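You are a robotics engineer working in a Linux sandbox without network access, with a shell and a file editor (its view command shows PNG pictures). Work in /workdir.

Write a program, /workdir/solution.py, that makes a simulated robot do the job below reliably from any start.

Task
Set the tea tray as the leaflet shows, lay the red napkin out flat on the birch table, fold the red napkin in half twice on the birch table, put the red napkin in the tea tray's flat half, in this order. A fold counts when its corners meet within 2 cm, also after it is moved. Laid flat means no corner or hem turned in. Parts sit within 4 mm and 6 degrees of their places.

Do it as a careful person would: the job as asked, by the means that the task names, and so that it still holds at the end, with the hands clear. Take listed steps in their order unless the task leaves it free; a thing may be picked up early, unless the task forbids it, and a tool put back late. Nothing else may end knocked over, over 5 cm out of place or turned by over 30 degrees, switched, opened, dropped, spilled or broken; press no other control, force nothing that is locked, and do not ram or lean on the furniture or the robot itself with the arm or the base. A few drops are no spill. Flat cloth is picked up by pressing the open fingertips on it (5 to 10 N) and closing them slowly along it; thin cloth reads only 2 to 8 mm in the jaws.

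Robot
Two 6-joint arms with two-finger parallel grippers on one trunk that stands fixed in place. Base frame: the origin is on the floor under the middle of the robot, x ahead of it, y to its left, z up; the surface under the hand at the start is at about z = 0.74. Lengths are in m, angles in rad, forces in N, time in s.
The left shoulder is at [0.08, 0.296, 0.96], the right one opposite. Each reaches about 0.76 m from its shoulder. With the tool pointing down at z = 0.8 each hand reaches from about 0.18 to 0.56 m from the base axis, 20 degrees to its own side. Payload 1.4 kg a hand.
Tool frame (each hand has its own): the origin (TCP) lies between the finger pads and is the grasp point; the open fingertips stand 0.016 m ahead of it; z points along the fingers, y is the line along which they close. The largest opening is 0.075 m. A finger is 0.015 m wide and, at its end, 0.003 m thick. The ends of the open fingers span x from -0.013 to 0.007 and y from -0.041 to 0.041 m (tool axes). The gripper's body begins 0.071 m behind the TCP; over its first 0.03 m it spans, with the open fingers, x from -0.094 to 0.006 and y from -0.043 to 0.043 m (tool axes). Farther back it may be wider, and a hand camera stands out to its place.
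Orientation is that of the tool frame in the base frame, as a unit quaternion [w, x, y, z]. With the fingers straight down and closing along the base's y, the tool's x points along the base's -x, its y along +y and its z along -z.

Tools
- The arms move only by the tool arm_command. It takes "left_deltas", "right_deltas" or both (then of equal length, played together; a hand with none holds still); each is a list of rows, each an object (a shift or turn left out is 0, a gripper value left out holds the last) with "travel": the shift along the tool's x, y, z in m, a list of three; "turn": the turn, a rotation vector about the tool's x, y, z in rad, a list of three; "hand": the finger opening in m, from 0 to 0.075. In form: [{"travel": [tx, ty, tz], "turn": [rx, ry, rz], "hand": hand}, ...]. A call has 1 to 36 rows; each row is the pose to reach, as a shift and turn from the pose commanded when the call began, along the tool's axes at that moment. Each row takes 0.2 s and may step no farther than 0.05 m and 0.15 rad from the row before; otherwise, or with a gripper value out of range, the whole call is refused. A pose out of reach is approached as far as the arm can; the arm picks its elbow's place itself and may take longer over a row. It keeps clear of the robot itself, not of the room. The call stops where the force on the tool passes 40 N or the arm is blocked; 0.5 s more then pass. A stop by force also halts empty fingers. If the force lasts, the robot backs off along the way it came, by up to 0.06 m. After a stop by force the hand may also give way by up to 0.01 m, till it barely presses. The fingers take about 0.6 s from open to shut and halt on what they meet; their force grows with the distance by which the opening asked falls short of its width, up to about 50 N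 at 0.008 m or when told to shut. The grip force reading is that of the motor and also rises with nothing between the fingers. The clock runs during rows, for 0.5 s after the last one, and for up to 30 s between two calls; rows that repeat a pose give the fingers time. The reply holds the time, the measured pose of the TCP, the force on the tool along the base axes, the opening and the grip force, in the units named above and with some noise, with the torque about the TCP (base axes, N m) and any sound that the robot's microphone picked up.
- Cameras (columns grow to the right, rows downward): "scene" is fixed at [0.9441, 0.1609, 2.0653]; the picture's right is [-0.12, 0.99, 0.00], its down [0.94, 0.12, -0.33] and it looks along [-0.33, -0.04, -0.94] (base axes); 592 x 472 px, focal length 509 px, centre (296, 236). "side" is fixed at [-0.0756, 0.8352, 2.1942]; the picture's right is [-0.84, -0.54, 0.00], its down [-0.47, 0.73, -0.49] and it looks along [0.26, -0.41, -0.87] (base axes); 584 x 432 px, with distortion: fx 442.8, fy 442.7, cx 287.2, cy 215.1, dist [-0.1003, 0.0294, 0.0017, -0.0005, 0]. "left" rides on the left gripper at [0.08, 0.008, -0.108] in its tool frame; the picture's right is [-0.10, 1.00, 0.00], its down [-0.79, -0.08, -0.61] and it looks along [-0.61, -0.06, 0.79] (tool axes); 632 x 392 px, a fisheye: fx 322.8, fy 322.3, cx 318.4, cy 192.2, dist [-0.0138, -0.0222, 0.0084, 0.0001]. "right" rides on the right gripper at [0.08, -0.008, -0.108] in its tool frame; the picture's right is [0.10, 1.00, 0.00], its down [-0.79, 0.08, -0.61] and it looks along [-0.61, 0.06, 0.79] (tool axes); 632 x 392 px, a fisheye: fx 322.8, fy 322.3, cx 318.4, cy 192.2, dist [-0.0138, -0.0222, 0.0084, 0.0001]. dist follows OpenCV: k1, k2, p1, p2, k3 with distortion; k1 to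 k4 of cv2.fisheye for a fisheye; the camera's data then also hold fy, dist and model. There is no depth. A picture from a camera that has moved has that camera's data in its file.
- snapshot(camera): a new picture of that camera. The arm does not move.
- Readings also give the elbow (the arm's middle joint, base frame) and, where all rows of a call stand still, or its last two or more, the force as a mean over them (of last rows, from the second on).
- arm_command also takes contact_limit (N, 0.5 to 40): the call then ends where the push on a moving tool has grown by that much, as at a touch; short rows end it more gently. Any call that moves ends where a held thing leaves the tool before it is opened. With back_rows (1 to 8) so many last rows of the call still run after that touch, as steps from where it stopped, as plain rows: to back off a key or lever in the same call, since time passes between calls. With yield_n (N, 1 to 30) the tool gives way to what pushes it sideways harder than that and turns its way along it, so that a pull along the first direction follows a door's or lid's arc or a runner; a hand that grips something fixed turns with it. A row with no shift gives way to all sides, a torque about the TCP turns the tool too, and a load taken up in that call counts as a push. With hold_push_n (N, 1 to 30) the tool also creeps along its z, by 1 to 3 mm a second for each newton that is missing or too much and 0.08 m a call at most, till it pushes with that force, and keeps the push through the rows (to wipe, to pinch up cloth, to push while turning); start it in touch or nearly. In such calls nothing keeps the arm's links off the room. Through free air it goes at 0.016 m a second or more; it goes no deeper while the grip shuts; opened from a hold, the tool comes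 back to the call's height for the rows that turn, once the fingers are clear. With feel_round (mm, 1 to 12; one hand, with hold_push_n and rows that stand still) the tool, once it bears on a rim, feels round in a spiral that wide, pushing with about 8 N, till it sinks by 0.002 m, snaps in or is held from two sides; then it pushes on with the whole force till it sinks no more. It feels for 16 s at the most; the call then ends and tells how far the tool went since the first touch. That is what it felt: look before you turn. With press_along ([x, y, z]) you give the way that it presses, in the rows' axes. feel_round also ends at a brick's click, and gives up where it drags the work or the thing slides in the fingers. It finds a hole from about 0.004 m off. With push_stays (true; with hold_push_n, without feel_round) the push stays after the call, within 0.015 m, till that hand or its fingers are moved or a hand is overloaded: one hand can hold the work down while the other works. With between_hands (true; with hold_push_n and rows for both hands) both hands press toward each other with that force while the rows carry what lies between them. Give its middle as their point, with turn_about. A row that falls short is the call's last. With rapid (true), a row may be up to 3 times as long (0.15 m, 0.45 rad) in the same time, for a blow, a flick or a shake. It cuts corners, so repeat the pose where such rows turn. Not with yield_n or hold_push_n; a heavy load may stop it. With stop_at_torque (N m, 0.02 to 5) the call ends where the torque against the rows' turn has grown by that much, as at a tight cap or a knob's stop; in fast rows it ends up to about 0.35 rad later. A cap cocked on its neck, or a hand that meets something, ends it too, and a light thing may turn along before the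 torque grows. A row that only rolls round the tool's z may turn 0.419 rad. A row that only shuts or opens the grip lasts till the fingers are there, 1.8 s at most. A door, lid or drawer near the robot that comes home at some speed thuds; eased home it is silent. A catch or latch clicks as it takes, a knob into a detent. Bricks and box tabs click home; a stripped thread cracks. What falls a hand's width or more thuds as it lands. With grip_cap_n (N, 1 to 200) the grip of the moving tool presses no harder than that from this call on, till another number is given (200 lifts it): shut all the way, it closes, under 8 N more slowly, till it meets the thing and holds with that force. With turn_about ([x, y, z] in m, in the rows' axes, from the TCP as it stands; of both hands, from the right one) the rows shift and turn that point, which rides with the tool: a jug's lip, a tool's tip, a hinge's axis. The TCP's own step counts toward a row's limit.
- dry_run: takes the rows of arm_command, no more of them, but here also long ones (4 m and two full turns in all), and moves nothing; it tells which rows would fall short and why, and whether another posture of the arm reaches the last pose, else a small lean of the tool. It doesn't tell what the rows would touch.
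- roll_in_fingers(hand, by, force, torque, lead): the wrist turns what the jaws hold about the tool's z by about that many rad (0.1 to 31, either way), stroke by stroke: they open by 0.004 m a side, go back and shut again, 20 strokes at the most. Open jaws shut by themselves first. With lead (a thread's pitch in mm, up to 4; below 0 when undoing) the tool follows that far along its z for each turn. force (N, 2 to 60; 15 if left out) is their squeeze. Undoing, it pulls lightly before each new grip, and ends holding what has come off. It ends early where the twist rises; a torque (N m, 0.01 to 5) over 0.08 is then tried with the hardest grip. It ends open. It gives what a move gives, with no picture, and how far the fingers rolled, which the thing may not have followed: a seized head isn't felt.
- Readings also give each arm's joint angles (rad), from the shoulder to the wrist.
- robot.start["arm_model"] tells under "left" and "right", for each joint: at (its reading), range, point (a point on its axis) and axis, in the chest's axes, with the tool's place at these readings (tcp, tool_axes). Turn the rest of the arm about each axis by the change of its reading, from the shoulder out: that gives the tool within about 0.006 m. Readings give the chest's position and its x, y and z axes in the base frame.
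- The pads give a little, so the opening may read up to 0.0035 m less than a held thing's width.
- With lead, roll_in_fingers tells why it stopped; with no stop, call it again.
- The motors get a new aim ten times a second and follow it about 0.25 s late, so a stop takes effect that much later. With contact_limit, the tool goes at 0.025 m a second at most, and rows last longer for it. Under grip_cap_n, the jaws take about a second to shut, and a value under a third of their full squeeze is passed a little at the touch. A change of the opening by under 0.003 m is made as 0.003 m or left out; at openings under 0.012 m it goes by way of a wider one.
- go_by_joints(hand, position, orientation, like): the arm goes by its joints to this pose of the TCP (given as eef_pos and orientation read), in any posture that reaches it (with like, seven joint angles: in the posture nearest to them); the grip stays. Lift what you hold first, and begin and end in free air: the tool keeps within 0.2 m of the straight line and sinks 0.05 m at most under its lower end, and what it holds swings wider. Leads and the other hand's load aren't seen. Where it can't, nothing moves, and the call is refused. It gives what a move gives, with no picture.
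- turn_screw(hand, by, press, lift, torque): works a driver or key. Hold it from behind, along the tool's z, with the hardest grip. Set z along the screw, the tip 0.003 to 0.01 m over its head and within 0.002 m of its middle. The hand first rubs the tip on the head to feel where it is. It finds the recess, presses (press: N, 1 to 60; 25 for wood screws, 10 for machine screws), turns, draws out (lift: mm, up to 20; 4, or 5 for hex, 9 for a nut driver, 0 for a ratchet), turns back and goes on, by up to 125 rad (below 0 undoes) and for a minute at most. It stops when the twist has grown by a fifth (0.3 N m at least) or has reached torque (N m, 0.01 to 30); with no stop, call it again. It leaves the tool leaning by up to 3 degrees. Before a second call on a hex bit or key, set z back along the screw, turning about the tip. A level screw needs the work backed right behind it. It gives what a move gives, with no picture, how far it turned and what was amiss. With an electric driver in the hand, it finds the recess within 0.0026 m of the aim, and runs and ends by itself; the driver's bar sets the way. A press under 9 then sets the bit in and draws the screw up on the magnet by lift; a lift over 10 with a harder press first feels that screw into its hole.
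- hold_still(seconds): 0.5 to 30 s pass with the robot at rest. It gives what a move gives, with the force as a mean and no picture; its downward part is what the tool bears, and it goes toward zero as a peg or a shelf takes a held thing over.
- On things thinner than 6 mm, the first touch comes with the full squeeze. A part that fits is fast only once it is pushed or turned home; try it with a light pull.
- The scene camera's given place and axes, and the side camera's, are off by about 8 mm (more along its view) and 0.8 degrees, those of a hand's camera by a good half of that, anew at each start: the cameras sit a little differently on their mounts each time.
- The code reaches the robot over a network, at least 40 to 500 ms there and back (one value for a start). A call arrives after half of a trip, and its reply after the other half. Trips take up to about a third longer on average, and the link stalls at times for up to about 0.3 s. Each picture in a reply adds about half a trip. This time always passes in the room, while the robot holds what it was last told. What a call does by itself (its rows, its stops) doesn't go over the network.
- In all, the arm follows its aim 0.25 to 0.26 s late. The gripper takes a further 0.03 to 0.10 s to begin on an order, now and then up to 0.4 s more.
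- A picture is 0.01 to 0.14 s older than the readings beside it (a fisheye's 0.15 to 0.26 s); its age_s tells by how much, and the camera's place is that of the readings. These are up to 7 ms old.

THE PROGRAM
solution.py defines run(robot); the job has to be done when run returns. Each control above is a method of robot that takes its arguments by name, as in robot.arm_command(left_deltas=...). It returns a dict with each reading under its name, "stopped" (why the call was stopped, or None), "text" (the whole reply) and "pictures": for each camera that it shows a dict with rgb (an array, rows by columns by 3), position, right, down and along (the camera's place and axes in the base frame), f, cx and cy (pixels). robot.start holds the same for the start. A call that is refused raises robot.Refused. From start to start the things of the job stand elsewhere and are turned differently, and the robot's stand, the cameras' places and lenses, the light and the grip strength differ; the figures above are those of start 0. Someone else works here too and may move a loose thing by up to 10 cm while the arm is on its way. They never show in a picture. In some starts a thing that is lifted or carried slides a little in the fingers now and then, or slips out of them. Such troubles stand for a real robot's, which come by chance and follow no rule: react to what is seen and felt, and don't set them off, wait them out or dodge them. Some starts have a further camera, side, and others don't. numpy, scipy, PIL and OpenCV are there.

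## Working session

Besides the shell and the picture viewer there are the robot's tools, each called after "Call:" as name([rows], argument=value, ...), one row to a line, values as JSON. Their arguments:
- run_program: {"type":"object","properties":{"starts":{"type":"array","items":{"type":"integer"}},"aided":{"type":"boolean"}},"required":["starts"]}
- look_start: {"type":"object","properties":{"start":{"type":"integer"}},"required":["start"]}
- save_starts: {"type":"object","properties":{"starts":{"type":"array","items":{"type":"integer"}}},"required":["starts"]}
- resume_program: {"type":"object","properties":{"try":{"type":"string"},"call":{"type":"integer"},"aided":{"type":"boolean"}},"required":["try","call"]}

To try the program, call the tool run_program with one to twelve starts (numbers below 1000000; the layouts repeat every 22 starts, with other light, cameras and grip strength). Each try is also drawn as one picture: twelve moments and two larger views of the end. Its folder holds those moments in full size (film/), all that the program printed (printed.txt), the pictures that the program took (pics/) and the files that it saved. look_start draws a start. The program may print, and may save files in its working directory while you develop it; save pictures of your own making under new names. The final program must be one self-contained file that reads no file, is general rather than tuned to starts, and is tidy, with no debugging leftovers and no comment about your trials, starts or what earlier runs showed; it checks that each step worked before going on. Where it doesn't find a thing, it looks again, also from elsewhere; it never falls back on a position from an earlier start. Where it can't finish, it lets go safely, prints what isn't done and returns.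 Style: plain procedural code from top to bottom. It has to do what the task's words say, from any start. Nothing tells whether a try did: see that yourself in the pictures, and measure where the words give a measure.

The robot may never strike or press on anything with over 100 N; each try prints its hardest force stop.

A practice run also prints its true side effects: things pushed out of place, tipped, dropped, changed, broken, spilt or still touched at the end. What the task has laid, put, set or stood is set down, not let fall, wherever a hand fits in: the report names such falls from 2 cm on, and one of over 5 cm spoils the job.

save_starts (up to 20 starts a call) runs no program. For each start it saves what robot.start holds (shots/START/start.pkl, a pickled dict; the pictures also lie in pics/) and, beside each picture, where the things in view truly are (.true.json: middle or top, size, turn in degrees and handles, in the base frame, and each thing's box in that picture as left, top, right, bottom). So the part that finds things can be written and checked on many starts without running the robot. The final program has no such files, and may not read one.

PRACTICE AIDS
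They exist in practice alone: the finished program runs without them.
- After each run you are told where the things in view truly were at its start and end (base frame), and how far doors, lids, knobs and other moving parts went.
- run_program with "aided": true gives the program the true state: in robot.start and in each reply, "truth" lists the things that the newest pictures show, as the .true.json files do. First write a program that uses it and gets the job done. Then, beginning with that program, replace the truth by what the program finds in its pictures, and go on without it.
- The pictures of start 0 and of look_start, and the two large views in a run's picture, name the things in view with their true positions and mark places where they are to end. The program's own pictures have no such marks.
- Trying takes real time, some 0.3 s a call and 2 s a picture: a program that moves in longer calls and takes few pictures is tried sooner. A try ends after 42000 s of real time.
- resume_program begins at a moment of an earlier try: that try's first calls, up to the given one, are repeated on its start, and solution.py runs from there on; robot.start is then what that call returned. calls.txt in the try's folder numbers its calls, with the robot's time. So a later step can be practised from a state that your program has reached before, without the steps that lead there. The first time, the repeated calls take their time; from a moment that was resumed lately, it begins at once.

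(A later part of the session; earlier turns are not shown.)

Call:
run_program(starts=[242,245,252,250,254,258,256,243,248,244,246,255], aided=true)

```text
start 242: the program ran to its end; ended at 536 s after 310 calls; force stops 0; side effects: none; picture: runs/112_start242/film.png
truly, at the start (base frame, m): wooden tea tray middle [0.516, 0.351, 0.751], turned -86.0 degrees; tea cup middle [0.338, 0.543, 0.784], turned 59.0 degrees; mint tea tin middle [0.294, 0.283, 0.778], turned -112.0 degrees; sugar pot middle [0.341, 0.213, 0.77], turned 107.0 degrees; tea infuser middle [0.315, 0.46, 0.775], turned -90.0 degrees; cup lid middle [0.315, 0.37, 0.763], turned -90.0 degrees; sugar pot lid middle [0.285, 0.121, 0.757], turned -139.0 degrees; red napkin middle [0.42, -0.223, 0.756], its own corners [[0.445, -0.117, 0.765], [0.452, -0.228, 0.741], [0.47, -0.364, 0.75], [0.321, -0.165, 0.741]], 35% lying open; birch table top [0.63, 0.17, 0.74], turned -90.0 degrees; tea tray's flat half top [0.522, 0.274, 0.745], turned -86.0 degrees; drying board middle [0.315, 0.34, 0.744], turned -90.0 degrees
truly, at the end (base frame, m): wooden tea tray middle [0.516, 0.351, 0.751], turned -86.0 degrees; tea cup middle [0.338, 0.543, 0.784], turned 59.0 degrees; mint tea tin middle [0.294, 0.283, 0.778], turned -112.0 degrees; sugar pot middle [0.341, 0.213, 0.77], turned 107.0 degrees; tea infuser middle [0.315, 0.46, 0.775], turned -90.0 degrees; cup lid middle [0.315, 0.37, 0.763], turned -90.0 degrees; sugar pot lid middle [0.29, 0.153, 0.757], turned -84.0 degrees; red napkin middle [0.535, 0.295, 0.75], its own corners [[0.479, 0.206, 0.746], [0.484, 0.218, 0.756], [0.473, 0.21, 0.747], [0.473, 0.208, 0.746]], 25% lying open; birch table top [0.63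, 0.17, 0.74], turned -90.0 degrees; tea tray's flat half top [0.522, 0.274, 0.745], turned -86.0 degrees; moisture meter middle [0.25, -0.617, 0.91], turned 90.0 degrees; copper watering jug middle [0.038, -0.681, 0.962], turned -70.0 degrees; drying board middle [0.315, 0.34, 0.744], turned -90.0 degrees; seedling tray middle [0.52, -0.66, 0.934], turned 90.0 degrees; soaking bowl middle [-0.17, -0.63, 0.928], turned 90.0 degrees

start 245: the program ran to its end; ended at 598 s after 308 calls; force stops 0; side effects: none; picture: runs/112_start245/film.png
truly, at the start (base frame, m): wooden tea tray middle [0.51, 0.28, 0.751], turned -90.0 degrees; tea cup middle [0.337, 0.496, 0.784], turned 13.0 degrees; mint tea tin middle [0.315, 0.234, 0.778], turned -90.0 degrees; sugar pot middle [0.315, 0.154, 0.77], turned -90.0 degrees; tea infuser middle [0.315, 0.41, 0.775], turned -90.0 degrees; cup lid middle [0.35, 0.333, 0.763], turned 3.0 degrees; sugar pot lid middle [0.315, 0.077, 0.757], turned -90.0 degrees; red napkin middle [0.444, -0.316, 0.758], its own corners [[0.508, -0.225, 0.765], [0.483, -0.339, 0.741], [0.423, -0.467, 0.741], [0.383, -0.219, 0.741]], 35% lying open; birch table top [0.63, 0.12, 0.74], turned -90.0 degrees; tea tray's flat half top [0.51, 0.204, 0.745], turned -90.0 degrees; drying board middle [0.315, 0.29, 0.744], turned -90.0 degrees
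truly, at the end (base frame, m): wooden tea tray middle [0.51, 0.28, 0.751], turned -90.0 degrees; tea cup middle [0.337, 0.496, 0.784], turned 12.0 degrees; mint tea tin middle [0.315, 0.234, 0.778], turned -90.0 degrees; sugar pot middle [0.315, 0.154, 0.77], turned -90.0 degrees; tea infuser middle [0.315, 0.41, 0.775], turned -90.0 degrees; cup lid middle [0.35, 0.333, 0.763], turned 3.0 degrees; sugar pot lid middle [0.324, 0.113, 0.757], turned -37.0 degrees; red napkin middle [0.532, 0.221, 0.75], its own corners [[0.473, 0.129, 0.746], [0.488, 0.139, 0.754], [0.468, 0.137, 0.747], [0.468, 0.135, 0.746]], 25% lying open; birch table top [0.63, 0.12, 0.74], turned -90.0 degrees; tea tray's flat half top [0.51, 0.204, 0.745], turned -90.0 degrees; moisture meter middle [0.25, -0.667, 0.91], turned 90.0 degrees; drying board middle [0.315, 0.29, 0.744], turned -90.0 degrees; copper watering jug middle [0.038, -0.731, 0.962], turned -70.0 degrees; seedling tray middle [0.52, -0.71, 0.934], turned 90.0 degrees

start 252: the program ran to its end; ended at 640 s after 360 calls; force stops 0; side effects: none; picture: runs/112_start252/film.png
truly, at the start (base frame, m): wooden tea tray middle [0.51, 0.38, 0.751], turned -90.0 degrees; tea cup middle [0.261, 0.623, 0.781], turned 161.0 degrees; mint tea tin middle [0.265, 0.33, 0.776], turned 120.0 degrees; sugar pot middle [0.368, 0.233, 0.767], turned -83.0 degrees; tea infuser middle [0.371, 0.626, 0.772], turned -72.0 degrees; cup lid middle [0.267, 0.42, 0.761], turned 122.0 degrees; sugar pot lid middle [0.294, 0.174, 0.757], turned -114.0 degrees; red napkin middle [0.37, -0.21, 0.757], its own corners [[0.397, -0.118, 0.757], [0.402, -0.218, 0.741], [0.412, -0.364, 0.741], [0.248, -0.178, 0.741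]], 37% lying open; birch table top [0.63, 0.22, 0.74], turned -90.0 degrees; tea tray's flat half top [0.51, 0.304, 0.745], turned -90.0 degrees; drying board middle [0.315, 0.39, 0.744], turned -90.0 degrees
truly, at the end (base frame, m): wooden tea tray middle [0.51, 0.38, 0.751], turned -90.0 degrees; tea cup middle [0.261, 0.623, 0.781], turned 161.0 degrees; mint tea tin middle [0.265, 0.33, 0.776], turned 120.0 degrees; sugar pot middle [0.368, 0.233, 0.767], turned -83.0 degrees; tea infuser middle [0.371, 0.626, 0.772], turned -72.0 degrees; cup lid middle [0.267, 0.42, 0.761], turned 122.0 degrees; sugar pot lid middle [0.297, 0.183, 0.757], turned -91.0 degrees; red napkin middle [0.515, 0.307, 0.749], its own corners [[0.449, 0.235, 0.746], [0.438, 0.235, 0.749], [0.431, 0.23, 0.746], [0.435, 0.249, 0.746]], 26% lying open; birch table top [0.63, 0.22, 0.74], turned -90.0 degrees; tea tray's flat half top [0.51, 0.304, 0.745], turned -90.0 degrees; moisture meter middle [0.25, -0.567, 0.91], turned 90.0 degrees; copper watering jug middle [0.038, -0.631, 0.962], turned -70.0 degrees; drying board middle [0.315, 0.39, 0.744], turned -90.0 degrees; seedling tray middle [0.52, -0.61, 0.934], turned 90.0 degrees; soaking bowl middle [-0.17, -0.58, 0.928], turned 90.0 degrees; seed jar lid middle [-0.09, -0.75, 0.984], turned 90.0 degrees

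start 250: the program ran to its end; ended at 677 s after 355 calls; force stops 0; side effects: none; picture: runs/112_start250/film.png
truly, at the start (base frame, m): wooden tea tray middle [0.56, 0.23, 0.751], turned -90.0 degrees; tea cup middle [0.343, 0.505, 0.781], turned -78.0 degrees; mint tea tin middle [0.381, 0.192, 0.778], turned 75.0 degrees; sugar pot middle [0.308, 0.122, 0.766], turned 0.0 degrees; tea infuser middle [0.395, 0.366, 0.775], turned -42.0 degrees; cup lid middle [0.365, 0.27, 0.763], turned -90.0 degrees; sugar pot lid middle [0.365, 0.027, 0.757], turned -90.0 degrees; red napkin middle [0.475, -0.334, 0.758], its own corners [[0.541, -0.241, 0.759], [0.506, -0.34, 0.74], [0.488, -0.467, 0.741], [0.382, -0.24, 0.741]], 34% lying open; birch table top [0.68, 0.07, 0.74], turned -90.0 degrees; tea tray's flat half top [0.56, 0.154, 0.745], turned -90.0 degrees; drying board middle [0.365, 0.24, 0.744], turned -90.0 degrees
truly, at the end (base frame, m): wooden tea tray middle [0.56, 0.23, 0.751], turned -90.0 degrees; tea cup middle [0.343, 0.505, 0.781], turned -78.0 degrees; mint tea tin middle [0.381, 0.192, 0.778], turned 75.0 degrees; sugar pot middle [0.308, 0.122, 0.766], turned 0.0 degrees; tea infuser middle [0.395, 0.366, 0.775], turned -42.0 degrees; cup lid middle [0.365, 0.27, 0.763], turned -90.0 degrees; sugar pot lid middle [0.366, 0.039, 0.757], turned -69.0 degrees; red napkin middle [0.593, 0.17, 0.752], its own corners [[0.538, 0.08, 0.746], [0.537, 0.088, 0.754], [0.528, 0.09, 0.747], [0.525, 0.091, 0.746]], 23% lying open; birch table top [0.68, 0.07, 0.74], turned -90.0 degrees; tea tray's flat half top [0.56, 0.154, 0.745], turned -90.0 degrees; moisture meter middle [0.3, -0.717, 0.91], turned 90.0 degrees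; copper watering jug middle [0.088, -0.781, 0.962], turned -70.0 degrees; drying board middle [0.365, 0.24, 0.744], turned -90.0 degrees; soaking bowl middle [-0.12, -0.73, 0.928], turned 90.0 degrees

start 254: the program ran to its end; ended at 524 s after 309 calls; force stops 0; side effects: none; picture: runs/112_start254/film.png
truly, at the start (base frame, m): wooden tea tray middle [0.563, 0.294, 0.751], turned -92.0 degrees; tea cup middle [0.416, 0.553, 0.781], turned -53.0 degrees; mint tea tin middle [0.342, 0.226, 0.778], turned -7.0 degrees; sugar pot middle [0.313, 0.157, 0.767], turned -17.0 degrees; tea infuser middle [0.391, 0.425, 0.775], turned 56.0 degrees; cup lid middle [0.365, 0.32, 0.763], turned -90.0 degrees; sugar pot lid middle [0.315, 0.083, 0.754], turned 167.0 degrees; red napkin middle [0.453, -0.321, 0.757], its own corners [[0.495, -0.205, 0.766], [0.474, -0.309, 0.741], [0.489, -0.489, 0.741], [0.329, -0.26, 0.741]], 38% lying open; birch table top [0.68, 0.12, 0.74], turned -90.0 degrees; tea tray's flat half top [0.56, 0.218, 0.745], turned -92.0 degrees; drying board middle [0.365, 0.29, 0.744], turned -90.0 degrees
truly, at the end (base frame, m): wooden tea tray middle [0.563, 0.294, 0.751], turned -92.0 degrees; tea cup middle [0.416, 0.553, 0.781], turned -53.0 degrees; mint tea tin middle [0.342, 0.226, 0.778], turned -7.0 degrees; sugar pot middle [0.313, 0.157, 0.767], turned -17.0 degrees; tea infuser middle [0.391, 0.425, 0.775], turned 56.0 degrees; cup lid middle [0.365, 0.32, 0.763], turned -90.0 degrees; sugar pot lid middle [0.315, 0.083, 0.754], turned 167.0 degrees; red napkin middle [0.575, 0.221, 0.748], its own corners [[0.5, 0.151, 0.746], [0.503, 0.148, 0.75], [0.496, 0.15, 0.747], [0.498, 0.152, 0.746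]], 26% lying open; birch table top [0.68, 0.12, 0.74], turned -90.0 degrees; tea tray's flat half top [0.56, 0.218, 0.745], turned -92.0 degrees; moisture meter middle [0.3, -0.667, 0.91], turned 90.0 degrees; copper watering jug middle [0.088, -0.731, 0.962], turned -70.0 degrees; drying board middle [0.365, 0.29, 0.744], turned -90.0 degrees; soaking bowl middle [-0.12, -0.68, 0.928], turned 90.0 degrees; seedling tray middle [0.57, -0.71, 0.934], turned 90.0 degrees

start 258: the program ran to its end; ended at 569 s after 322 calls; force stops 0; side effects: none; picture: runs/112_start258/film.png
truly, at the start (base frame, m): wooden tea tray middle [0.567, 0.345, 0.751], turned -92.0 degrees; tea cup middle [0.346, 0.582, 0.784], turned 22.0 degrees; mint tea tin middle [0.389, 0.28, 0.778], turned -134.0 degrees; sugar pot middle [0.404, 0.207, 0.77], turned -3.0 degrees; tea infuser middle [0.309, 0.482, 0.772], turned 103.0 degrees; cup lid middle [0.335, 0.383, 0.763], turned -16.0 degrees; sugar pot lid middle [0.365, 0.127, 0.757], turned -90.0 degrees; red napkin middle [0.479, -0.256, 0.761], its own corners [[0.551, -0.165, 0.753], [0.498, -0.248, 0.741], [0.519, -0.4, 0.768], [0.386, -0.196, 0.741]], 32% lying open; birch table top [0.68, 0.17, 0.74], turned -90.0 degrees; tea tray's flat half top [0.565, 0.269, 0.745], turned -92.0 degrees; drying board middle [0.365, 0.34, 0.744], turned -90.0 degrees
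truly, at the end (base frame, m): wooden tea tray middle [0.567, 0.345, 0.751], turned -92.0 degrees; tea cup middle [0.346, 0.582, 0.784], turned 22.0 degrees; mint tea tin middle [0.389, 0.28, 0.778], turned -134.0 degrees; sugar pot middle [0.404, 0.207, 0.77], turned -3.0 degrees; tea infuser middle [0.309, 0.482, 0.772], turned 103.0 degrees; cup lid middle [0.335, 0.383, 0.763], turned -16.0 degrees; sugar pot lid middle [0.36, 0.176, 0.757], turned -16.0 degrees; red napkin middle [0.587, 0.285, 0.75], its own corners [[0.516, 0.212, 0.746], [0.515, 0.211, 0.75], [0.512, 0.209, 0.747], [0.513, 0.213, 0.746]], 24% lying open; birch table top [0.68, 0.17, 0.74], turned -90.0 degrees; tea tray's flat half top [0.565, 0.269, 0.745], turned -92.0 degrees; moisture meter middle [0.3, -0.617, 0.91], turned 90.0 degrees; copper watering jug middle [0.088, -0.681, 0.962], turned -70.0 degrees; drying board middle [0.365, 0.34, 0.744], turned -90.0 degrees; soaking bowl middle [-0.12, -0.63, 0.928], turned 90.0 degrees; seedling tray middle [0.57, -0.66, 0.934], turned 90.0 degrees; seed jar lid middle [-0.04, -0.8, 0.984], turned 90.0 degrees

start 256: the program ran to its end; ended at 554 s after 320 calls; force stops 0; side effects: none; picture: runs/112_start256/film.png
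truly, at the start (base frame, m): wooden tea tray middle [0.56, 0.38, 0.751], turned -90.0 degrees; tea cup middle [0.343, 0.626, 0.784], turned -107.0 degrees; mint tea tin middle [0.335, 0.328, 0.778], turned -161.0 degrees; sugar pot middle [0.333, 0.254, 0.77], turned -13.0 degrees; tea infuser middle [0.329, 0.514, 0.775], turned -77.0 degrees; cup lid middle [0.396, 0.416, 0.763], turned -23.0 degrees; sugar pot lid middle [0.365, 0.177, 0.757], turned -90.0 degrees; red napkin middle [0.46, -0.17, 0.758], its own corners [[0.498, -0.087, 0.764], [0.493, -0.185, 0.741], [0.463, -0.328, 0.763], [0.351, -0.099, 0.741]], 37% lying open; birch table top [0.68, 0.22, 0.74], turned -90.0 degrees; tea tray's flat half top [0.56, 0.304, 0.745], turned -90.0 degrees; drying board middle [0.365, 0.39, 0.744], turned -90.0 degrees
truly, at the end (base frame, m): wooden tea tray middle [0.56, 0.38, 0.751], turned -90.0 degrees; tea cup middle [0.343, 0.626, 0.784], turned -107.0 degrees; mint tea tin middle [0.335, 0.328, 0.778], turned -161.0 degrees; sugar pot middle [0.333, 0.254, 0.77], turned -13.0 degrees; tea infuser middle [0.329, 0.514, 0.775], turned -77.0 degrees; cup lid middle [0.396, 0.416, 0.763], turned -23.0 degrees; sugar pot lid middle [0.372, 0.194, 0.757], turned -68.0 degrees; red napkin middle [0.57, 0.318, 0.75], its own corners [[0.494, 0.248, 0.746], [0.483, 0.27, 0.752], [0.483, 0.253, 0.746], [0.49, 0.25, 0.746]], 24% lying open; birch table top [0.68, 0.22, 0.74], turned -90.0 degrees; tea tray's flat half top [0.56, 0.304, 0.745], turned -90.0 degrees; moisture meter middle [0.3, -0.567, 0.91], turned 90.0 degrees; copper watering jug middle [0.088, -0.631, 0.962], turned -70.0 degrees; drying board middle [0.365, 0.39, 0.744], turned -90.0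 degrees; soaking bowl middle [-0.12, -0.58, 0.928], turned 90.0 degrees; seed jar lid middle [-0.04, -0.75, 0.984], turned 90.0 degrees; seed jar middle [-0.04, -0.75, 0.944], turned 90.0 degrees

start 243: the program ran to its end; ended at 727 s after 414 calls; force stops 0; side effects: none; picture: runs/112_start243/film.png
truly, at the start (base frame, m): wooden tea tray middle [0.598, 0.327, 0.751], turned -90.0 degrees; tea cup middle [0.407, 0.533, 0.784], turned 14.0 degrees; mint tea tin middle [0.441, 0.246, 0.778], turned -9.0 degrees; sugar pot middle [0.429, 0.168, 0.77], turned 73.0 degrees; tea infuser middle [0.415, 0.41, 0.775], turned -90.0 degrees; cup lid middle [0.415, 0.32, 0.763], turned -90.0 degrees; sugar pot lid middle [0.392, 0.089, 0.757], turned -18.0 degrees; red napkin middle [0.475, -0.276, 0.756], its own corners [[0.496, -0.176, 0.761], [0.502, -0.27, 0.741], [0.552, -0.415, 0.761], [0.412, -0.248, 0.741]], 36% lying open; birch table top [0.73, 0.12, 0.74], turned -90.0 degrees; tea tray's flat half top [0.598, 0.251, 0.745], turned -90.0 degrees; drying board middle [0.415, 0.29, 0.744], turned -90.0 degrees
truly, at the end (base frame, m): wooden tea tray middle [0.598, 0.327, 0.751], turned -90.0 degrees; tea cup middle [0.407, 0.533, 0.784], turned 14.0 degrees; mint tea tin middle [0.441, 0.246, 0.778], turned -9.0 degrees; sugar pot middle [0.429, 0.168, 0.77], turned 73.0 degrees; tea infuser middle [0.415, 0.41, 0.775], turned -90.0 degrees; cup lid middle [0.415, 0.32, 0.763], turned -90.0 degrees; sugar pot lid middle [0.392, 0.09, 0.757], turned -19.0 degrees; red napkin middle [0.622, 0.26, 0.751], its own corners [[0.556, 0.177, 0.746], [0.565, 0.182, 0.752], [0.548, 0.181, 0.747], [0.556, 0.179, 0.746]],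 24% lying open; birch table top [0.73, 0.12, 0.74], turned -90.0 degrees; tea tray's flat half top [0.598, 0.251, 0.745], turned -90.0 degrees; moisture meter middle [0.35, -0.667, 0.91], turned 90.0 degrees; copper watering jug middle [0.138, -0.731, 0.962], turned -70.0 degrees; drying board middle [0.415, 0.29, 0.744], turned -90.0 degrees; soaking bowl middle [-0.07, -0.68, 0.928], turned 90.0 degrees; seed jar lid middle [0.01, -0.85, 0.984], turned 90.0 degrees; seed jar middle [0.01, -0.85, 0.944], turned 90.0 degrees

start 248: the program ran to its end; ended at 557 s after 305 calls; force stops 0; side effects: none; picture: runs/112_start248/film.png
truly, at the start (base frame, m): wooden tea tray middle [0.61, 0.33, 0.751], turned -90.0 degrees; tea cup middle [0.418, 0.569, 0.784], turned 83.0 degrees; mint tea tin middle [0.469, 0.303, 0.775], turned 174.0 degrees; sugar pot middle [0.415, 0.204, 0.77], turned -90.0 degrees; tea infuser middle [0.383, 0.462, 0.775], turned -169.0 degrees; cup lid middle [0.362, 0.288, 0.76], turned -29.0 degrees; sugar pot lid middle [0.367, 0.085, 0.754], turned -91.0 degrees; red napkin middle [0.483, -0.253, 0.759], its own corners [[0.546, -0.15, 0.754], [0.513, -0.265, 0.741], [0.499, -0.401, 0.766], [0.389, -0.182, 0.741]], 32% lying open; birch table top [0.73, 0.17, 0.74], turned -90.0 degrees; tea tray's flat half top [0.61, 0.254, 0.745], turned -90.0 degrees; drying board middle [0.415, 0.34, 0.744], turned -90.0 degrees
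truly, at the end (base frame, m): wooden tea tray middle [0.61, 0.33, 0.751], turned -90.0 degrees; tea cup middle [0.418, 0.569, 0.784], turned 83.0 degrees; mint tea tin middle [0.469, 0.303, 0.775], turned 174.0 degrees; sugar pot middle [0.415, 0.204, 0.77], turned -90.0 degrees; tea infuser middle [0.383, 0.462, 0.775], turned -169.0 degrees; cup lid middle [0.362, 0.288, 0.76], turned -29.0 degrees; sugar pot lid middle [0.367, 0.085, 0.754], turned -91.0 degrees; red napkin middle [0.448, -0.053, 0.744], its own corners [[0.371, -0.108, 0.741], [0.38, -0.123, 0.749], [0.366, -0.12, 0.742], [0.366, -0.113, 0.742]], 26% lying open; birch table top [0.73, 0.17, 0.74], turned -90.0 degrees; tea tray's flat half top [0.61, 0.254, 0.745], turned -90.0 degrees; moisture meter middle [0.35, -0.617, 0.91], turned 90.0 degrees; copper watering jug middle [0.138, -0.681, 0.962], turned -70.0 degrees; drying board middle [0.415, 0.34, 0.744], turned -90.0 degrees; soaking bowl middle [-0.07, -0.63, 0.928], turned 90.0 degrees; seed jar lid middle [0.01, -0.8, 0.984], turned 90.0 degrees; seed jar middle [0.01, -0.8, 0.944], turned 90.0 degrees

start 244: the program ran to its end; ended at 554 s after 294 calls; force stops 0; side effects: none; picture: runs/112_start244/film.png
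truly, at the start (base frame, m): wooden tea tray middle [0.506, 0.338, 0.751], turned -89.0 degrees; tea cup middle [0.294, 0.544, 0.784], turned 162.0 degrees; mint tea tin middle [0.306, 0.262, 0.778], turned -24.0 degrees; sugar pot middle [0.303, 0.187, 0.77], turned -136.0 degrees; tea infuser middle [0.293, 0.449, 0.775], turned -5.0 degrees; cup lid middle [0.281, 0.362, 0.763], turned 121.0 degrees; sugar pot lid middle [0.277, 0.111, 0.757], turned 56.0 degrees; red napkin middle [0.441, -0.239, 0.758], its own corners [[0.493, -0.146, 0.749], [0.486, -0.255, 0.741], [0.436, -0.402, 0.741], [0.358, -0.151, 0.741]], 37% lying open; birch table top [0.63, 0.17, 0.74], turned -90.0 degrees; tea tray's flat half top [0.508, 0.262, 0.745], turned -89.0 degrees; drying board middle [0.315, 0.34, 0.744], turned -90.0 degrees
truly, at the end (base frame, m): wooden tea tray middle [0.506, 0.338, 0.751], turned -89.0 degrees; tea cup middle [0.294, 0.544, 0.784], turned 162.0 degrees; mint tea tin middle [0.306, 0.262, 0.778], turned -24.0 degrees; sugar pot middle [0.303, 0.187, 0.77], turned -136.0 degrees; tea infuser middle [0.293, 0.449, 0.775], turned -5.0 degrees; cup lid middle [0.281, 0.362, 0.763], turned 121.0 degrees; sugar pot lid middle [0.265, 0.124, 0.754], turned 84.0 degrees; red napkin middle [0.513, 0.268, 0.748], its own corners [[0.447, 0.19, 0.746], [0.443, 0.194, 0.755], [0.439, 0.196, 0.746], [0.437, 0.201, 0.746]], 26% lying open; birch table top [0.63, 0.17, 0.74], turned -90.0 degrees; tea tray's flat half top [0.508, 0.262, 0.745], turned -89.0 degrees; moisture meter middle [0.25, -0.617, 0.91], turned 90.0 degrees; copper watering jug middle [0.038, -0.681, 0.962], turned -70.0 degrees; drying board middle [0.315, 0.34, 0.744], turned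 -90.0 degrees; seedling tray middle [0.52, -0.66, 0.934], turned 90.0 degrees; soaking bowl middle [-0.17, -0.63, 0.928], turned 90.0 degrees; seed jar lid middle [-0.09, -0.8, 0.984], turned 90.0 degrees

start 246: the program ran to its end; ended at 857 s after 457 calls; force stops 0; side effects: none; picture: runs/112_start246/film.png
truly, at the start (base frame, m): wooden tea tray middle [0.618, 0.302, 0.751], turned -90.0 degrees; tea cup middle [0.437, 0.5, 0.784], turned 177.0 degrees; mint tea tin middle [0.363, 0.216, 0.776], turned -172.0 degrees; sugar pot middle [0.448, 0.142, 0.77], turned 151.0 degrees; tea infuser middle [0.427, 0.395, 0.775], turned 178.0 degrees; cup lid middle [0.415, 0.32, 0.763], turned -90.0 degrees; sugar pot lid middle [0.39, 0.051, 0.757], turned -122.0 degrees; red napkin middle [0.54, -0.257, 0.759], its own corners [[0.582, -0.157, 0.756], [0.591, -0.281, 0.741], [0.547, -0.413, 0.741], [0.438, -0.173, 0.741]], 37% lying open; birch table top [0.73, 0.12, 0.74], turned -90.0 degrees; tea tray's flat half top [0.618, 0.226, 0.745], turned -90.0 degrees; drying board middle [0.415, 0.29, 0.744], turned -90.0 degrees
truly, at the end (base frame, m): wooden tea tray middle [0.618, 0.302, 0.751], turned -90.0 degrees; tea cup middle [0.437, 0.5, 0.784], turned 177.0 degrees; mint tea tin middle [0.363, 0.216, 0.776], turned -172.0 degrees; sugar pot middle [0.448, 0.142, 0.77], turned 151.0 degrees; tea infuser middle [0.427, 0.395, 0.775], turned 178.0 degrees; cup lid middle [0.415, 0.32, 0.763], turned -90.0 degrees; sugar pot lid middle [0.399, 0.065, 0.757], turned -88.0 degrees; red napkin middle [0.65, 0.238, 0.757], its own corners [[0.568, 0.16, 0.746], [0.567, 0.203, 0.746], [0.602, 0.159, 0.746], [0.577, 0.162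, 0.747]], 20% lying open; birch table top [0.73, 0.12, 0.74], turned -90.0 degrees; tea tray's flat half top [0.618, 0.226, 0.745], turned -90.0 degrees; moisture meter middle [0.35, -0.667, 0.91], turned 90.0 degrees; copper watering jug middle [0.138, -0.731, 0.962], turned -70.0 degrees; drying board middle [0.415, 0.29, 0.744], turned -90.0 degrees; soaking bowl middle [-0.07, -0.68, 0.928], turned 90.0 degrees; seed jar lid middle [0.01, -0.85, 0.984], turned 90.0 degrees; seed jar middle [0.01, -0.85, 0.944], turned 90.0 degrees

start 255: the program ran to its end; ended at 917 s after 506 calls; force stops 0; side effects: none; picture: runs/112_start255/film.png
truly, at the start (base frame, m): wooden tea tray middle [0.569, 0.284, 0.751], turned -89.0 degrees; tea cup middle [0.348, 0.529, 0.784], turned -12.0 degrees; mint tea tin middle [0.327, 0.224, 0.778], turned -50.0 degrees; sugar pot middle [0.365, 0.154, 0.77], turned -90.0 degrees; tea infuser middle [0.397, 0.416, 0.775], turned -113.0 degrees; cup lid middle [0.375, 0.31, 0.763], turned 5.0 degrees; sugar pot lid middle [0.365, 0.077, 0.757], turned -90.0 degrees; red napkin middle [0.477, -0.283, 0.757], its own corners [[0.556, -0.195, 0.752], [0.523, -0.302, 0.741], [0.476, -0.438, 0.761], [0.38, -0.205, 0.741]], 37% lying open; birch table top [0.68, 0.12, 0.74], turned -90.0 degrees; tea tray's flat half top [0.569, 0.208, 0.745], turned -89.0 degrees; drying board middle [0.365, 0.29, 0.744], turned -90.0 degrees
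truly, at the end (base frame, m): wooden tea tray middle [0.57, 0.284, 0.751], turned -89.0 degrees; tea cup middle [0.348, 0.529, 0.784], turned -12.0 degrees; mint tea tin middle [0.327, 0.224, 0.778], turned -50.0 degrees; sugar pot middle [0.365, 0.154, 0.77], turned -90.0 degrees; tea infuser middle [0.397, 0.416, 0.775], turned -113.0 degrees; cup lid middle [0.375, 0.31, 0.763], turned 5.0 degrees; sugar pot lid middle [0.365, 0.077, 0.757], turned -90.0 degrees; red napkin middle [0.453, -0.179, 0.743], its own corners [[0.586, -0.034, 0.741], [0.537, -0.337, 0.749], [0.326, -0.332, 0.741], [0.334, -0.023, 0.757]], 77% lying open; birch table top [0.68, 0.12, 0.74], turned -90.0 degrees; tea tray's flat half top [0.572, 0.207, 0.745], turned -89.0 degrees; moisture meter middle [0.3, -0.667, 0.91], turned 90.0 degrees; drying board middle [0.365, 0.29, 0.744], turned -90.0 degrees; tea tray leaflet middle [0.799, 0.179, 0.873], turned -92.0 degrees; seedling tray middle [0.57, -0.71, 0.934], turned 90.0 degrees
CRASH _run(robot)
         ~~~~^^^^^^^
  File "solution.py", line 2433, in run
    if first_fold(w,*lay_flat(w)): break
                     ~~~~~~~~^^^
  File "solution.py", line 2152, in lay_flat
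    raise RuntimeError("the napkin could not be laid flat")
RuntimeError: the napkin could not be laid flat
```

```bash
cd /workdir && cat cl.py && python3 cl.py 112 | cut -c1-200
```

```text
# condensed cloth log: cl.py RUN [starts]
import sys,glob,re
for d in sorted(glob.glob(f'runs/{sys.argv[1]}_start*')):
    if len(sys.argv)>2 and d.split('start')[-1] not in sys.argv[2].split(','): continue
    out=[]; op=''
    for l in open(d+'/dbg.txt'):
        if l.startswith('SHOT') and ' open ' in l: op=l.split()[6]
        if l.startswith('FLAT'): out.append((re.findall(r"'(\w+)'",l) or ['-'])[0][:3]+op[-3:].replace('1.0','*'))
        elif l.startswith(('RESULT','FAILED','PARTS FAILED','Trace')): out.append(l.strip())
        elif l.startswith(('FOLD','TRAY')): out.append('\n     '+re.sub(r'\.(?=[ \]])','',' '.join(l.split())))
        elif l.startswith(('  fold','  to tray')): out.append(re.sub(r"['{} ]",'',l.strip()))
    print(d[5:],' '.join(out))
112_start242 -.35 spr.61 com.79 lay.83 dip.98 pus.85 dip* dra* fold2.22l:[(-89,10),(-150,36)],r:[(-269,20),(-5,31)] 
     FOLD1 10:304 20:315 21:13 30:1 31:304 32:315 [146 314 157 312] 8 0.494 fold0.51l:[(-62,40),(-73,42)],r:[(-242,30),(90,41)] 
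     FOLD2 10:21 20:14 21:14 30:10 31:13 32:5 [154 146 148 134] 4 0.22 totray0.73l:[(35,10),(48,42)] 
     TRAY 10:16 20:7 21:16 30:6 31:17 32:2 [166 168 147 150] 8 0.254
112_start243 -.36 spr0.5 com.64 dra.77 dra.79 lay0.6 com.86 dra.86 pus.87 dip.98 dra.98 pus.87 dip.83 dra* dra.99 fold2.54l:[(-87,30),(-132,39)],r:[(-267,10),(30,36)] 
     FOLD1 10:309 20:328 21:20 30:13 31:297 32:315 [153 328 148 314] 8 0.501 fold0.72l:[(-62,30),(-90,41)],r:[(-242,40),(90,31)] 
     FOLD2 10:16 20:10 21:21 30:5 31:18 32:4 [160 148 157 159] 4 0.252 totray0.66l:[(42,30),(45,33)] 
     TRAY 10:11 20:8 21:17 30:2 31:11 32:8 [163 166 147 157] 11 0.256
112_start244 -.37 spr.64 com.79 lay.78 dip0.9 pus.86 dip* fold2.17l:[(-83,10),(-132,39)],r:[(-263,20),(-5,31)] 
     FOLD1 10:310 20:313 21:11 30:1 31:310 32:313 [151 314 155 313] 6 0.499 fold0.3l:[(-61,40),(-73,42)],r:[(-61,30),(-90,36)] 
     FOLD2 10:17 20:17 21:13 30:23 31:16 32:5 [154 148 154 155] 6 0.242 totray0.77l:[(40,10),(47,42)] 
     TRAY 10:10 20:9 21:10 30:14 31:12 32:5 [164 163 157 151] 5 0.261
112_start245 -.35 spr0.8 com.74 lay.83 dip.85 pus.76 dip* dra.99 fold1.77l:[(-84,10),(-148,42)],r:[(-264,20),(-20,31)] 
     FOLD1 10:311 20:319 21:11 30:4 31:307 32:316 [149 315 156 310] 8 0.497 fold0.76l:[(-75,40),(-73,42)],r:[(-255,40),(90,41)] 
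     FOLD2 10:15 20:17 21:11 30:12 31:8 32:6 [158 146 140 159] 5 0.234 totray0.8l:[(-152,10),(-121,30)] 
     TRAY 10:19 20:9 21:21 30:7 31:21 32:2 [163 164 150 147] 6 0.249
112_start246 -.37 spr0.7 com.75 lay.55 dra0.6 lay0.7 dra.71 lay.72 dra.84 lay.86 dip.99 fold2.19l:[(87,30),(30,35)],r:[(87,10),(12,34)] 
     FOLD1 10:317 20:315 21:5 30:1 31:315 32:314 [152 315 151 315] 12 0.495 fold0.34l:[(-62,30),(-90,31)],r:[(-242,40),(90,41)] 
     FOLD2 10:316 20:315 21:4 30:3 31:312 32:311 [165 316 124 290] 36 0.454 fold0.27l:[(-62,30),(-90,31)],r:[(-242,40),(90,41)] 
     FOLD2 10:42 20:53 21:24 30:5 31:39 32:48 [158 142 147 156] 11 0.232 totray0.58l:[(-147,10),(-119,31)] 
     TRAY 10:43 20:34 21:56 30:9 31:42 32:25 [148 178 145 111] 20 0.196
112_start248 -.32 spr.64 com.85 dra.89 lay.77 dip.86 pus.84 dip.97 dra* fold2.66l:[(-83,20),(-132,35)],r:[(-263,10),(48,34)] 
     FOLD1 10:307 20:317 21:11 30:8 31:304 32:314 [156 316 151 315] 5 0.504 fold0.72l:[(-60,40),(-75,46)],r:[(-240,30),(90,22)] 
     FOLD2 10:19 20:13 21:15 30:7 31:18 32:6 [151 149 152 167] 12 0.246 totray0.67l:[(39,30),(45,42)] FAILED tray totray0.67l:[(40,30),(45,42)] FAILED tray 
     TRAY 10:19 20:13 21:15 30:7 31:18 32:6 [151 149 152 167] 13 0.245
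112_start250 -.34 spr.67 com.66 lay0.8 dip.85 pus.86 dip.86 pus.77 dip.58 dra.97 dra.99 fold2.25l:[(-88,30),(-117,44)],r:[(-268,20),(27,38)] 
     FOLD1 10:310 20:313 21:8 30:3 31:311 32:313 [152 314 155 317] 6 0.505 fold0.43l:[(-44,40),(-90,49)],r:[(-44,30),(-90,22)] 
     FOLD2 10:8 20:5 21:10 30:6 31:6 32:7 [143 148 154 168] 11 0.241 totray0.78l:[(-137,0),(-120,21)] 
     TRAY 10:11 20:14 21:11 30:17 31:14 32:3 [178 155 142 139] 15 0.236
112_start252 -.37 spr.59 com.79 dra.85 lay.86 dip.88 pus.78 dip* dra.94 pus.82 dip.99 fold2.67l:[(-80,10),(-135,36)],r:[(-260,10),(80,31)] 
     FOLD1 10:306 20:313 21:7 30:2 31:307 32:314 [154 313 157 314] 6 0.505 fold0.57l:[(-45,40),(-73,42)],r:[(-225,30),(90,41)] 
     FOLD2 10:9 20:18 21:19 30:19 31:27 32:15 [166 145 156 167] 11 0.258 totray0.77l:[(30,10),(45,42)] 
     TRAY 10:11 20:18 21:9 30:19 31:14 32:19 [169 169 150 150] 8 0.262
112_start254 -.38 spr.69 com.66 lay.77 dip.84 pus.73 dip.98 dra.98 fold2.36l:[(82,0),(15,36)],r:[(82,0),(33,35)] 
     FOLD1 10:309 20:317 21:7 30:8 31:305 32:313 [154 315 153 315] 3 0.503 fold0.85l:[(-73,40),(-90,41)],r:[(-253,40),(90,31)] 
     FOLD2 10:11 20:9 21:13 30:7 31:12 32:2 [155 150 156 158] 5 0.248 totray0.77l:[(37,10),(43,42)] 
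     TRAY 10:5 20:4 21:7 30:2 31:7 32:3 [171 152 164 162] 13 0.269
112_start255 -.37 spr.66 com.87 lay0.8 dip.89 pus.87 dip.99 dra* pus.86 dip.54 dra.89 dra.98 mis.96 com.75 lay.78 dip.92 pus.86 dip.99 dra* pus.86 dip.54 dra.92 dra* mis.98 Traceback (most recent call
112_start256 -.37 spr.67 com.71 lay.81 dip.87 pus.88 dip.89 dra* dra* fold2.87l:[(-83,0),(-132,35)],r:[(-263,0),(30,35)] 
     FOLD1 10:311 20:320 21:11 30:4 31:308 32:318 [154 316 153 314] 3 0.503 fold0.18l:[(-58,40),(-90,49)],r:[(-238,20),(90,14)] 
     FOLD2 10:9 20:11 21:8 30:6 31:7 32:5 [151 150 149 158] 4 0.24 totray0.77l:[(42,10),(46,42)] 
     TRAY 10:25 20:12 21:18 30:4 31:22 32:7 [165 153 133 166] 7 0.243
112_start258 -.32 spr.71 com.95 lay.77 dip0.9 pus.87 dip.72 dra* dra.99 fold2.43l:[(-84,0),(-132,35)],r:[(-264,0),(65,35)] 
     FOLD1 10:308 20:313 21:6 30:3 31:306 32:311 [154 310 154 312] 4 0.497 fold0.85l:[(-59,40),(-90,41)],r:[(-239,40),(90,31)] 
     FOLD2 10:10 20:13 21:4 30:5 31:7 32:9 [150 150 151 165] 10 0.243 totray0.64l:[(43,10),(60,35)] 
     TRAY 10:4 20:5 21:4 30:3 31:4 32:4 [168 155 130 166] 6 0.245
```

```bash
cd /workdir && grep -n -A16 "to tray" runs/112_start248/dbg.txt | cut -c1-220 | head -24; echo; grep -A32 "^FOLD1" runs/112_start246/dbg.txt | cut -c1-220; echo; grep "^FLAT" runs/112_start255/dbg.txt | cut -c1-150; cat t71.py t65.py t55.py
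```

```text
107:  to tray 0.67 {'l': [(39, 30), (45, 42)]}
108-  look 293 [ 0.92 82.    0.54 67.  ] [-1.8  0.5 -1.3  1.9 -2.   1.   0.8  0.8  0.7  0.   0. ]
109-  cloth shift left [18. -4.] 0.95 0.52
110-FAILED tray
111:  to tray 0.67 {'l': [(40, 30), (45, 42)]}
112-  look 299 [ 0.93 82.    0.57 71.  ] [-1.5  1.  -1.   1.7 -2.1  0.7  0.2  0.6  0.2  0.   0. ]
113-  cloth shift left [18. -4.] 0.95 0.54
114-FAILED tray
115-SHOT 302 tray t 554 open 0.26 top 24 sides [19, 16, 7, 7] diag [13, 19] z [1, 9, 2, 2] w [746, 750]
116-SHOT 305 tray t 556 open 0.26 top 24 sides [19, 16, 7, 7] diag [13, 19] z [1, 9, 2, 2] w [746, 750]
117-TRAY 10:19 20:13 21:15 30:7 31:18 32:6 [151. 149. 152. 167.] 13 0.245
118-CHECKPOINT tray_305 call 305 t 556.1

FOLD1 10:317 20:315 21:5 30:1 31:315 32:314 [152. 315. 151. 315.] 12 0.495
CHECKPOINT fold1_332 call 332 t 626.0
  fold 0.34 {'l': [(-62, 30), (-90, 31)], 'r': [(-242, 40), (90, 41)]}
  look 337 [  0.     0.     0.59 110.  ] [-1.3 -0.   2.  -0.6  0.9  2.2  0.   0.   0.   0.   0. ]
  cloth shift left [ 2. -0.] 0.97 0.93
  look 338 [  0.93 248.     0.6  103.  ] [-2.1  0.4  5.7  3.  -2.2  6.7 -0.5  0.6 -3.3  0.   0. ]
  cloth shift right [ 12. -20.] 0.99 0.84
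  above {'l': array([-1.2,  0.1,  9.9])}
  press {'l': (array([-2.4,  0.6, -1.1]), 7.1, -0.0)}
  press {'l': (array([ 0.2, -0.8, -2.4]), 12.2, 0.1)}
  press {'l': (array([ 0.2, -0.7, -2.4]), 13.0, 0.1)}
  pinch {'l': (0.0016, array([ 3.9, -4.6, -0.9]))}
  !! 363 679.6 ['right hand out of reach, approached as far as the arm can: row 3 (row 3: joint 4 at its end (1 is at the shoulder); short by 0.008 m and 0.0 rad)']
SHOT 368 fold2 t 690 open 0.47 top 24 sides [316, 5, 312, 4] diag [316, 312] z [1, 1, 1, 2] w [749, 749]
FOLD2 10:316 20:315 21:4 30:3 31:312 32:311 [165. 316. 124. 290.] 36 0.454
CHECKPOINT fold2_368 call 368 t 689.5
  fold 0.27 {'l': [(-62, 30), (-90, 31)], 'r': [(-242, 40), (90, 41)]}
  look 373 [  0.     0.     0.57 103.  ] [ 0.1 -0.1  1.1 -0.7  3.3  1.8  0.   0.   0.   0.   0. ]
  cloth shift left [-0. -2.] 0.89 0.87
  look 374 [  0.95 254.     0.54 103.  ] [-1.5 -0.3  5.3  2.  -3.9  7.1 -0.3  0.4 -1.8  0.   0. ]
  cloth shift right [-2. -0.] 0.92 0.81
  above {'l': array([0.6, 1.7, 9.5])}
  press {'l': (array([-0.7,  0.1, -0.8]), 7.5, 0.1)}
  press {'l': (array([ 0.2, -0.7, -2.1]), 13.5, 0.1)}
  press {'l': (array([ 0.4, -0.4, -2.1]), 12.8, 0.1)}
  pinch {'l': (0.0081, array([ 3.2, -4. , -0.9]))}
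SHOT 395 ridge t 741 open 0.38 top 80 sides [284, 12, 271, 3] diag [274, 281] z [1, 1, 3, 2] w [23, 450]
SHOT 404 took t 753 open 0.31 top 80 sides [231, 12, 217, 3] diag [220, 228] z [1, 1, 5, 2] w [23, 26]
SHOT 406 hang t 758 open 0.09 top 204 sides [30, 24, 37, 17] diag [49, 22] z [33, 35, 53, 44] w [23, 26]
SHOT 409 laid t 764 open 0.21 top 52 sides [42, 23, 45, 6] diag [51, 38] z [1, 0, 1, 2] w [26, 26]
SHOT 418 fold2 t 778 open 0.24 top 40 sides [43, 24, 48, 5] diag [53, 39] z [1, 0, 1, 2] w [749, 749]
FOLD2 10:42 20:53 21:24 30:5 31:39 32:48 [158. 142. 147. 156.] 11 0.232
CHECKPOINT fold2_418 call 418 t 778.4

FLAT [] 0.35 [200. 252. 193. 123.] [13. 23. 10.  4.] 26 far flat False
FLAT ['spread'] 0.66 [362. 268. 173. 273.] [63. 14. 20.  5.] 35 far flat False
FLAT ['comb'] 0.868 [321. 311. 286. 273.] [11.  6. 11. 46.] 36 far flat False
FLAT ['lay'] 0.786 [256. 307. 244. 298.] [9. 7. 7. 4.] 8 far flat True
FLAT ['dip'] 0.9 [290. 310. 278. 298.] [3. 6. 5. 6.] 12 far flat True
FLAT ['push'] 0.855 [312. 267. 304. 265.] [4. 1. 5. 3.] 4 far flat True
FLAT ['dip'] 1.016 [310. 320. 307. 317.] [17.  5.  8.  5.] 11 far flat True
FLAT ['draw'] 0.994 [309. 308. 308. 315.] [13.  5.  5.  6.] 9 far flat True
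FLAT ['push'] 0.848 [312. 268. 306. 260.] [4. 2. 7. 4.] 4 far flat True
FLAT ['dip'] 0.509 [157. 304. 160. 314.] [4. 6. 4. 5.] 4 far flat False
FLAT ['draw'] 0.883 [306. 277. 306. 280.] [ 2.  1.  6. 10.] 9 far flat True
FLAT ['draw'] 0.989 [306. 309. 308. 313.] [13.  5.  6.  8.] 9 far flat True
FLAT ['miss'] 0.97 [316. 292. 305. 311.] [16.  4.  3.  6.] 11 far flat True
FLAT ['comb'] 0.758 [221. 304. 253. 319.] [ 7. 11.  7. 13.] 10 far flat True
FLAT ['lay'] 0.778 [247. 311. 243. 300.] [3. 7. 5. 5.] 16 far flat True
FLAT ['dip'] 0.918 [300. 317. 311. 275.] [ 5. 10.  7.  6.] 24 far flat True
FLAT ['push'] 0.859 [309. 261. 311. 273.] [12.  2.  6.  4.] 8 far flat True
FLAT ['dip'] 1.019 [306. 319. 309. 319.] [9. 5. 7. 6.] 6 far flat True
FLAT ['draw'] 0.992 [306. 312. 313. 306.] [ 5.  5.  7. 12.] 8 far flat True
FLAT ['push'] 0.841 [311. 261. 307. 262.] [4. 3. 6. 5.] 4 far flat True
FLAT ['dip'] 0.511 [313. 159. 306. 160.] [5. 4. 6. 4.] 4 far flat False
FLAT ['draw'] 0.896 [305. 281. 308. 282.] [2. 2. 6. 8.] 9 far flat True
FLAT ['draw'] 0.996 [305. 312. 311. 313.] [11.  5.  6.  8.] 8 far flat True
FLAT ['miss'] 0.98 [316. 295. 307. 311.] [15.  5.  3.  5.] 10 far flat True
# t71.py RUN_startK:first:last,.. cols scale : top views at the FLAT steps
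from dv import *
import sys,dv,re
exec(open('t55.py').read().split('for d in')[0].split('ims=[];L=[]')[1])
ims=[];L=[]
for spec in sys.argv[1].split(','):
    run,a,b=spec.split(':'); log=load(run); lines=open(f'runs/{run}/dbg.txt').read().split('\n')
    S=[int(l.split()[1]) for l in lines if l.startswith('SHOT') and l.split()[2]=='flat']; F=[l for l in lines if l.startswith('FLAT')]
    for n in range(int(a),min(int(b),len(S))):
        c=S[n]; w=state(run,c); v=view_at(w,log,c); ims.append(top(w,v,v['truth'],-.02)); L.append(f"{run[9:]} {n} {(re.findall(chr(39)+'(.+?)'+chr(39),F[n]) or ['-'])[0]}")
    dv._L.clear()
sheet(ims,'a',int(sys.argv[2]),float(sys.argv[3]),L)
# t65.py RUN_startK[:n],.. tag : the hand pictures (hang, laid) before the n-th SHOT tag, and the top view
from dv import *
import sys,dv
exec(open('t55.py').read().split('for d in')[0].split('ims=[];L=[]')[1])
ims=[];L=[]
for spec in sys.argv[1].split(','):
    run,n=(spec.split(':')+['0'])[:2]; log=load(run)
    shots=[(int(l.split()[1]),l.split()[2]) for l in open(f'runs/{run}/dbg.txt') if l.startswith('SHOT')]
    k=[i for i,s in enumerate(shots) if s[1]==sys.argv[2]][int(n)]
    for c,tag in shots[k-int(sys.argv[3]):k+1]:
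        w=state(run,c)
        while c<len(log) and log[c][0]=='snapshot':
            v=view_at(w,log,c); c+=1
            if v['name'] in HANDS: im=cv2.resize(np.uint8(255*(v['rgb'][:,120:512]/255)**.75),(362,362),interpolation=cv2.INTER_AREA)
            else: im=top(w,v,v['truth'],-.03)
            ims.append(im); L.append(f'{run[9:]} {tag} {v["name"]}')
            if v['name'] not in HANDS: break
    dv._L.clear()
sheet(ims,'a',int(sys.argv[4]),float(sys.argv[5]),L)
# t55.py RUN_startK,.. tags : hand picture or top view (true corners) at SHOTs
from dv import *
import sys,dv
ims=[];L=[]
def top(w,v,T,left,res=.0013):
    tb=w['places']['table']; xs=tb[0]+np.arange(0.02,-.45,-res); ys=tb[1]+np.arange(left,left-.47,-res)
    im=np.clip(top_view(v,v['rgb'],xs,ys,.004),0,255).astype(np.uint8).copy()
    P=lambda p:(int((ys[0]-p[1])/res),int((xs[0]-p[0])/res))
    if 'red napkin' in T:
        c=apply(on_table(tb)@inverse(on_table(np.r_[T['birch table']['top'][:2],0])),T['red napkin']['own_corners'])
        for i,p in enumerate(c):
            cv2.circle(im,P(p),2,(0,255,255),-1); cv2.putText(im,str(i),np.add(P(p),[(-12,-4),(4,-4),(4,12),(-12,12)][i]).tolist(),0,.45,(0,255,255),1)
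    return im
for d in sum([sorted(glob.glob(f'runs/{r}*')) for r in sys.argv[1].split(',')],[]):
    run=d[5:]; log=load(run)
    for l in open(d+'/dbg.txt'):
        if l.startswith('SHOT') and l.split()[2] in sys.argv[2].split(','):
            c=int(l.split()[1]); w=state(run,c); tag=l.split()[2]
            while c<len(log) and log[c][0]=='snapshot':
                v=view_at(w,log,c); c+=1
                if v['name'] in HANDS: im=cv2.resize(np.uint8(255*(v['rgb'][:,120:512]/255)**.75),(362,362),interpolation=cv2.INTER_AREA)
                else: im=top(w,v,v['truth'],.37 if tag=='tray' else -.03)
                ims.append(im); L.append(f'{run[:3]} {run[9:]} {tag}')
                if v['name'] not in HANDS: break
    dv._L.clear()
sheet(ims,'a',int(sys.argv[3]) if len(sys.argv)>3 else 4,float(sys.argv[4]) if len(sys.argv)>4 else 1,L)
```

```bash
cd /workdir && python3 t55.py 112 fold2 4 1 && cp v/a.png v/f2.png && python3 t55.py 112 tray 6 .8 && cp v/a.png v/tr.png
```

```text
(no output)
```

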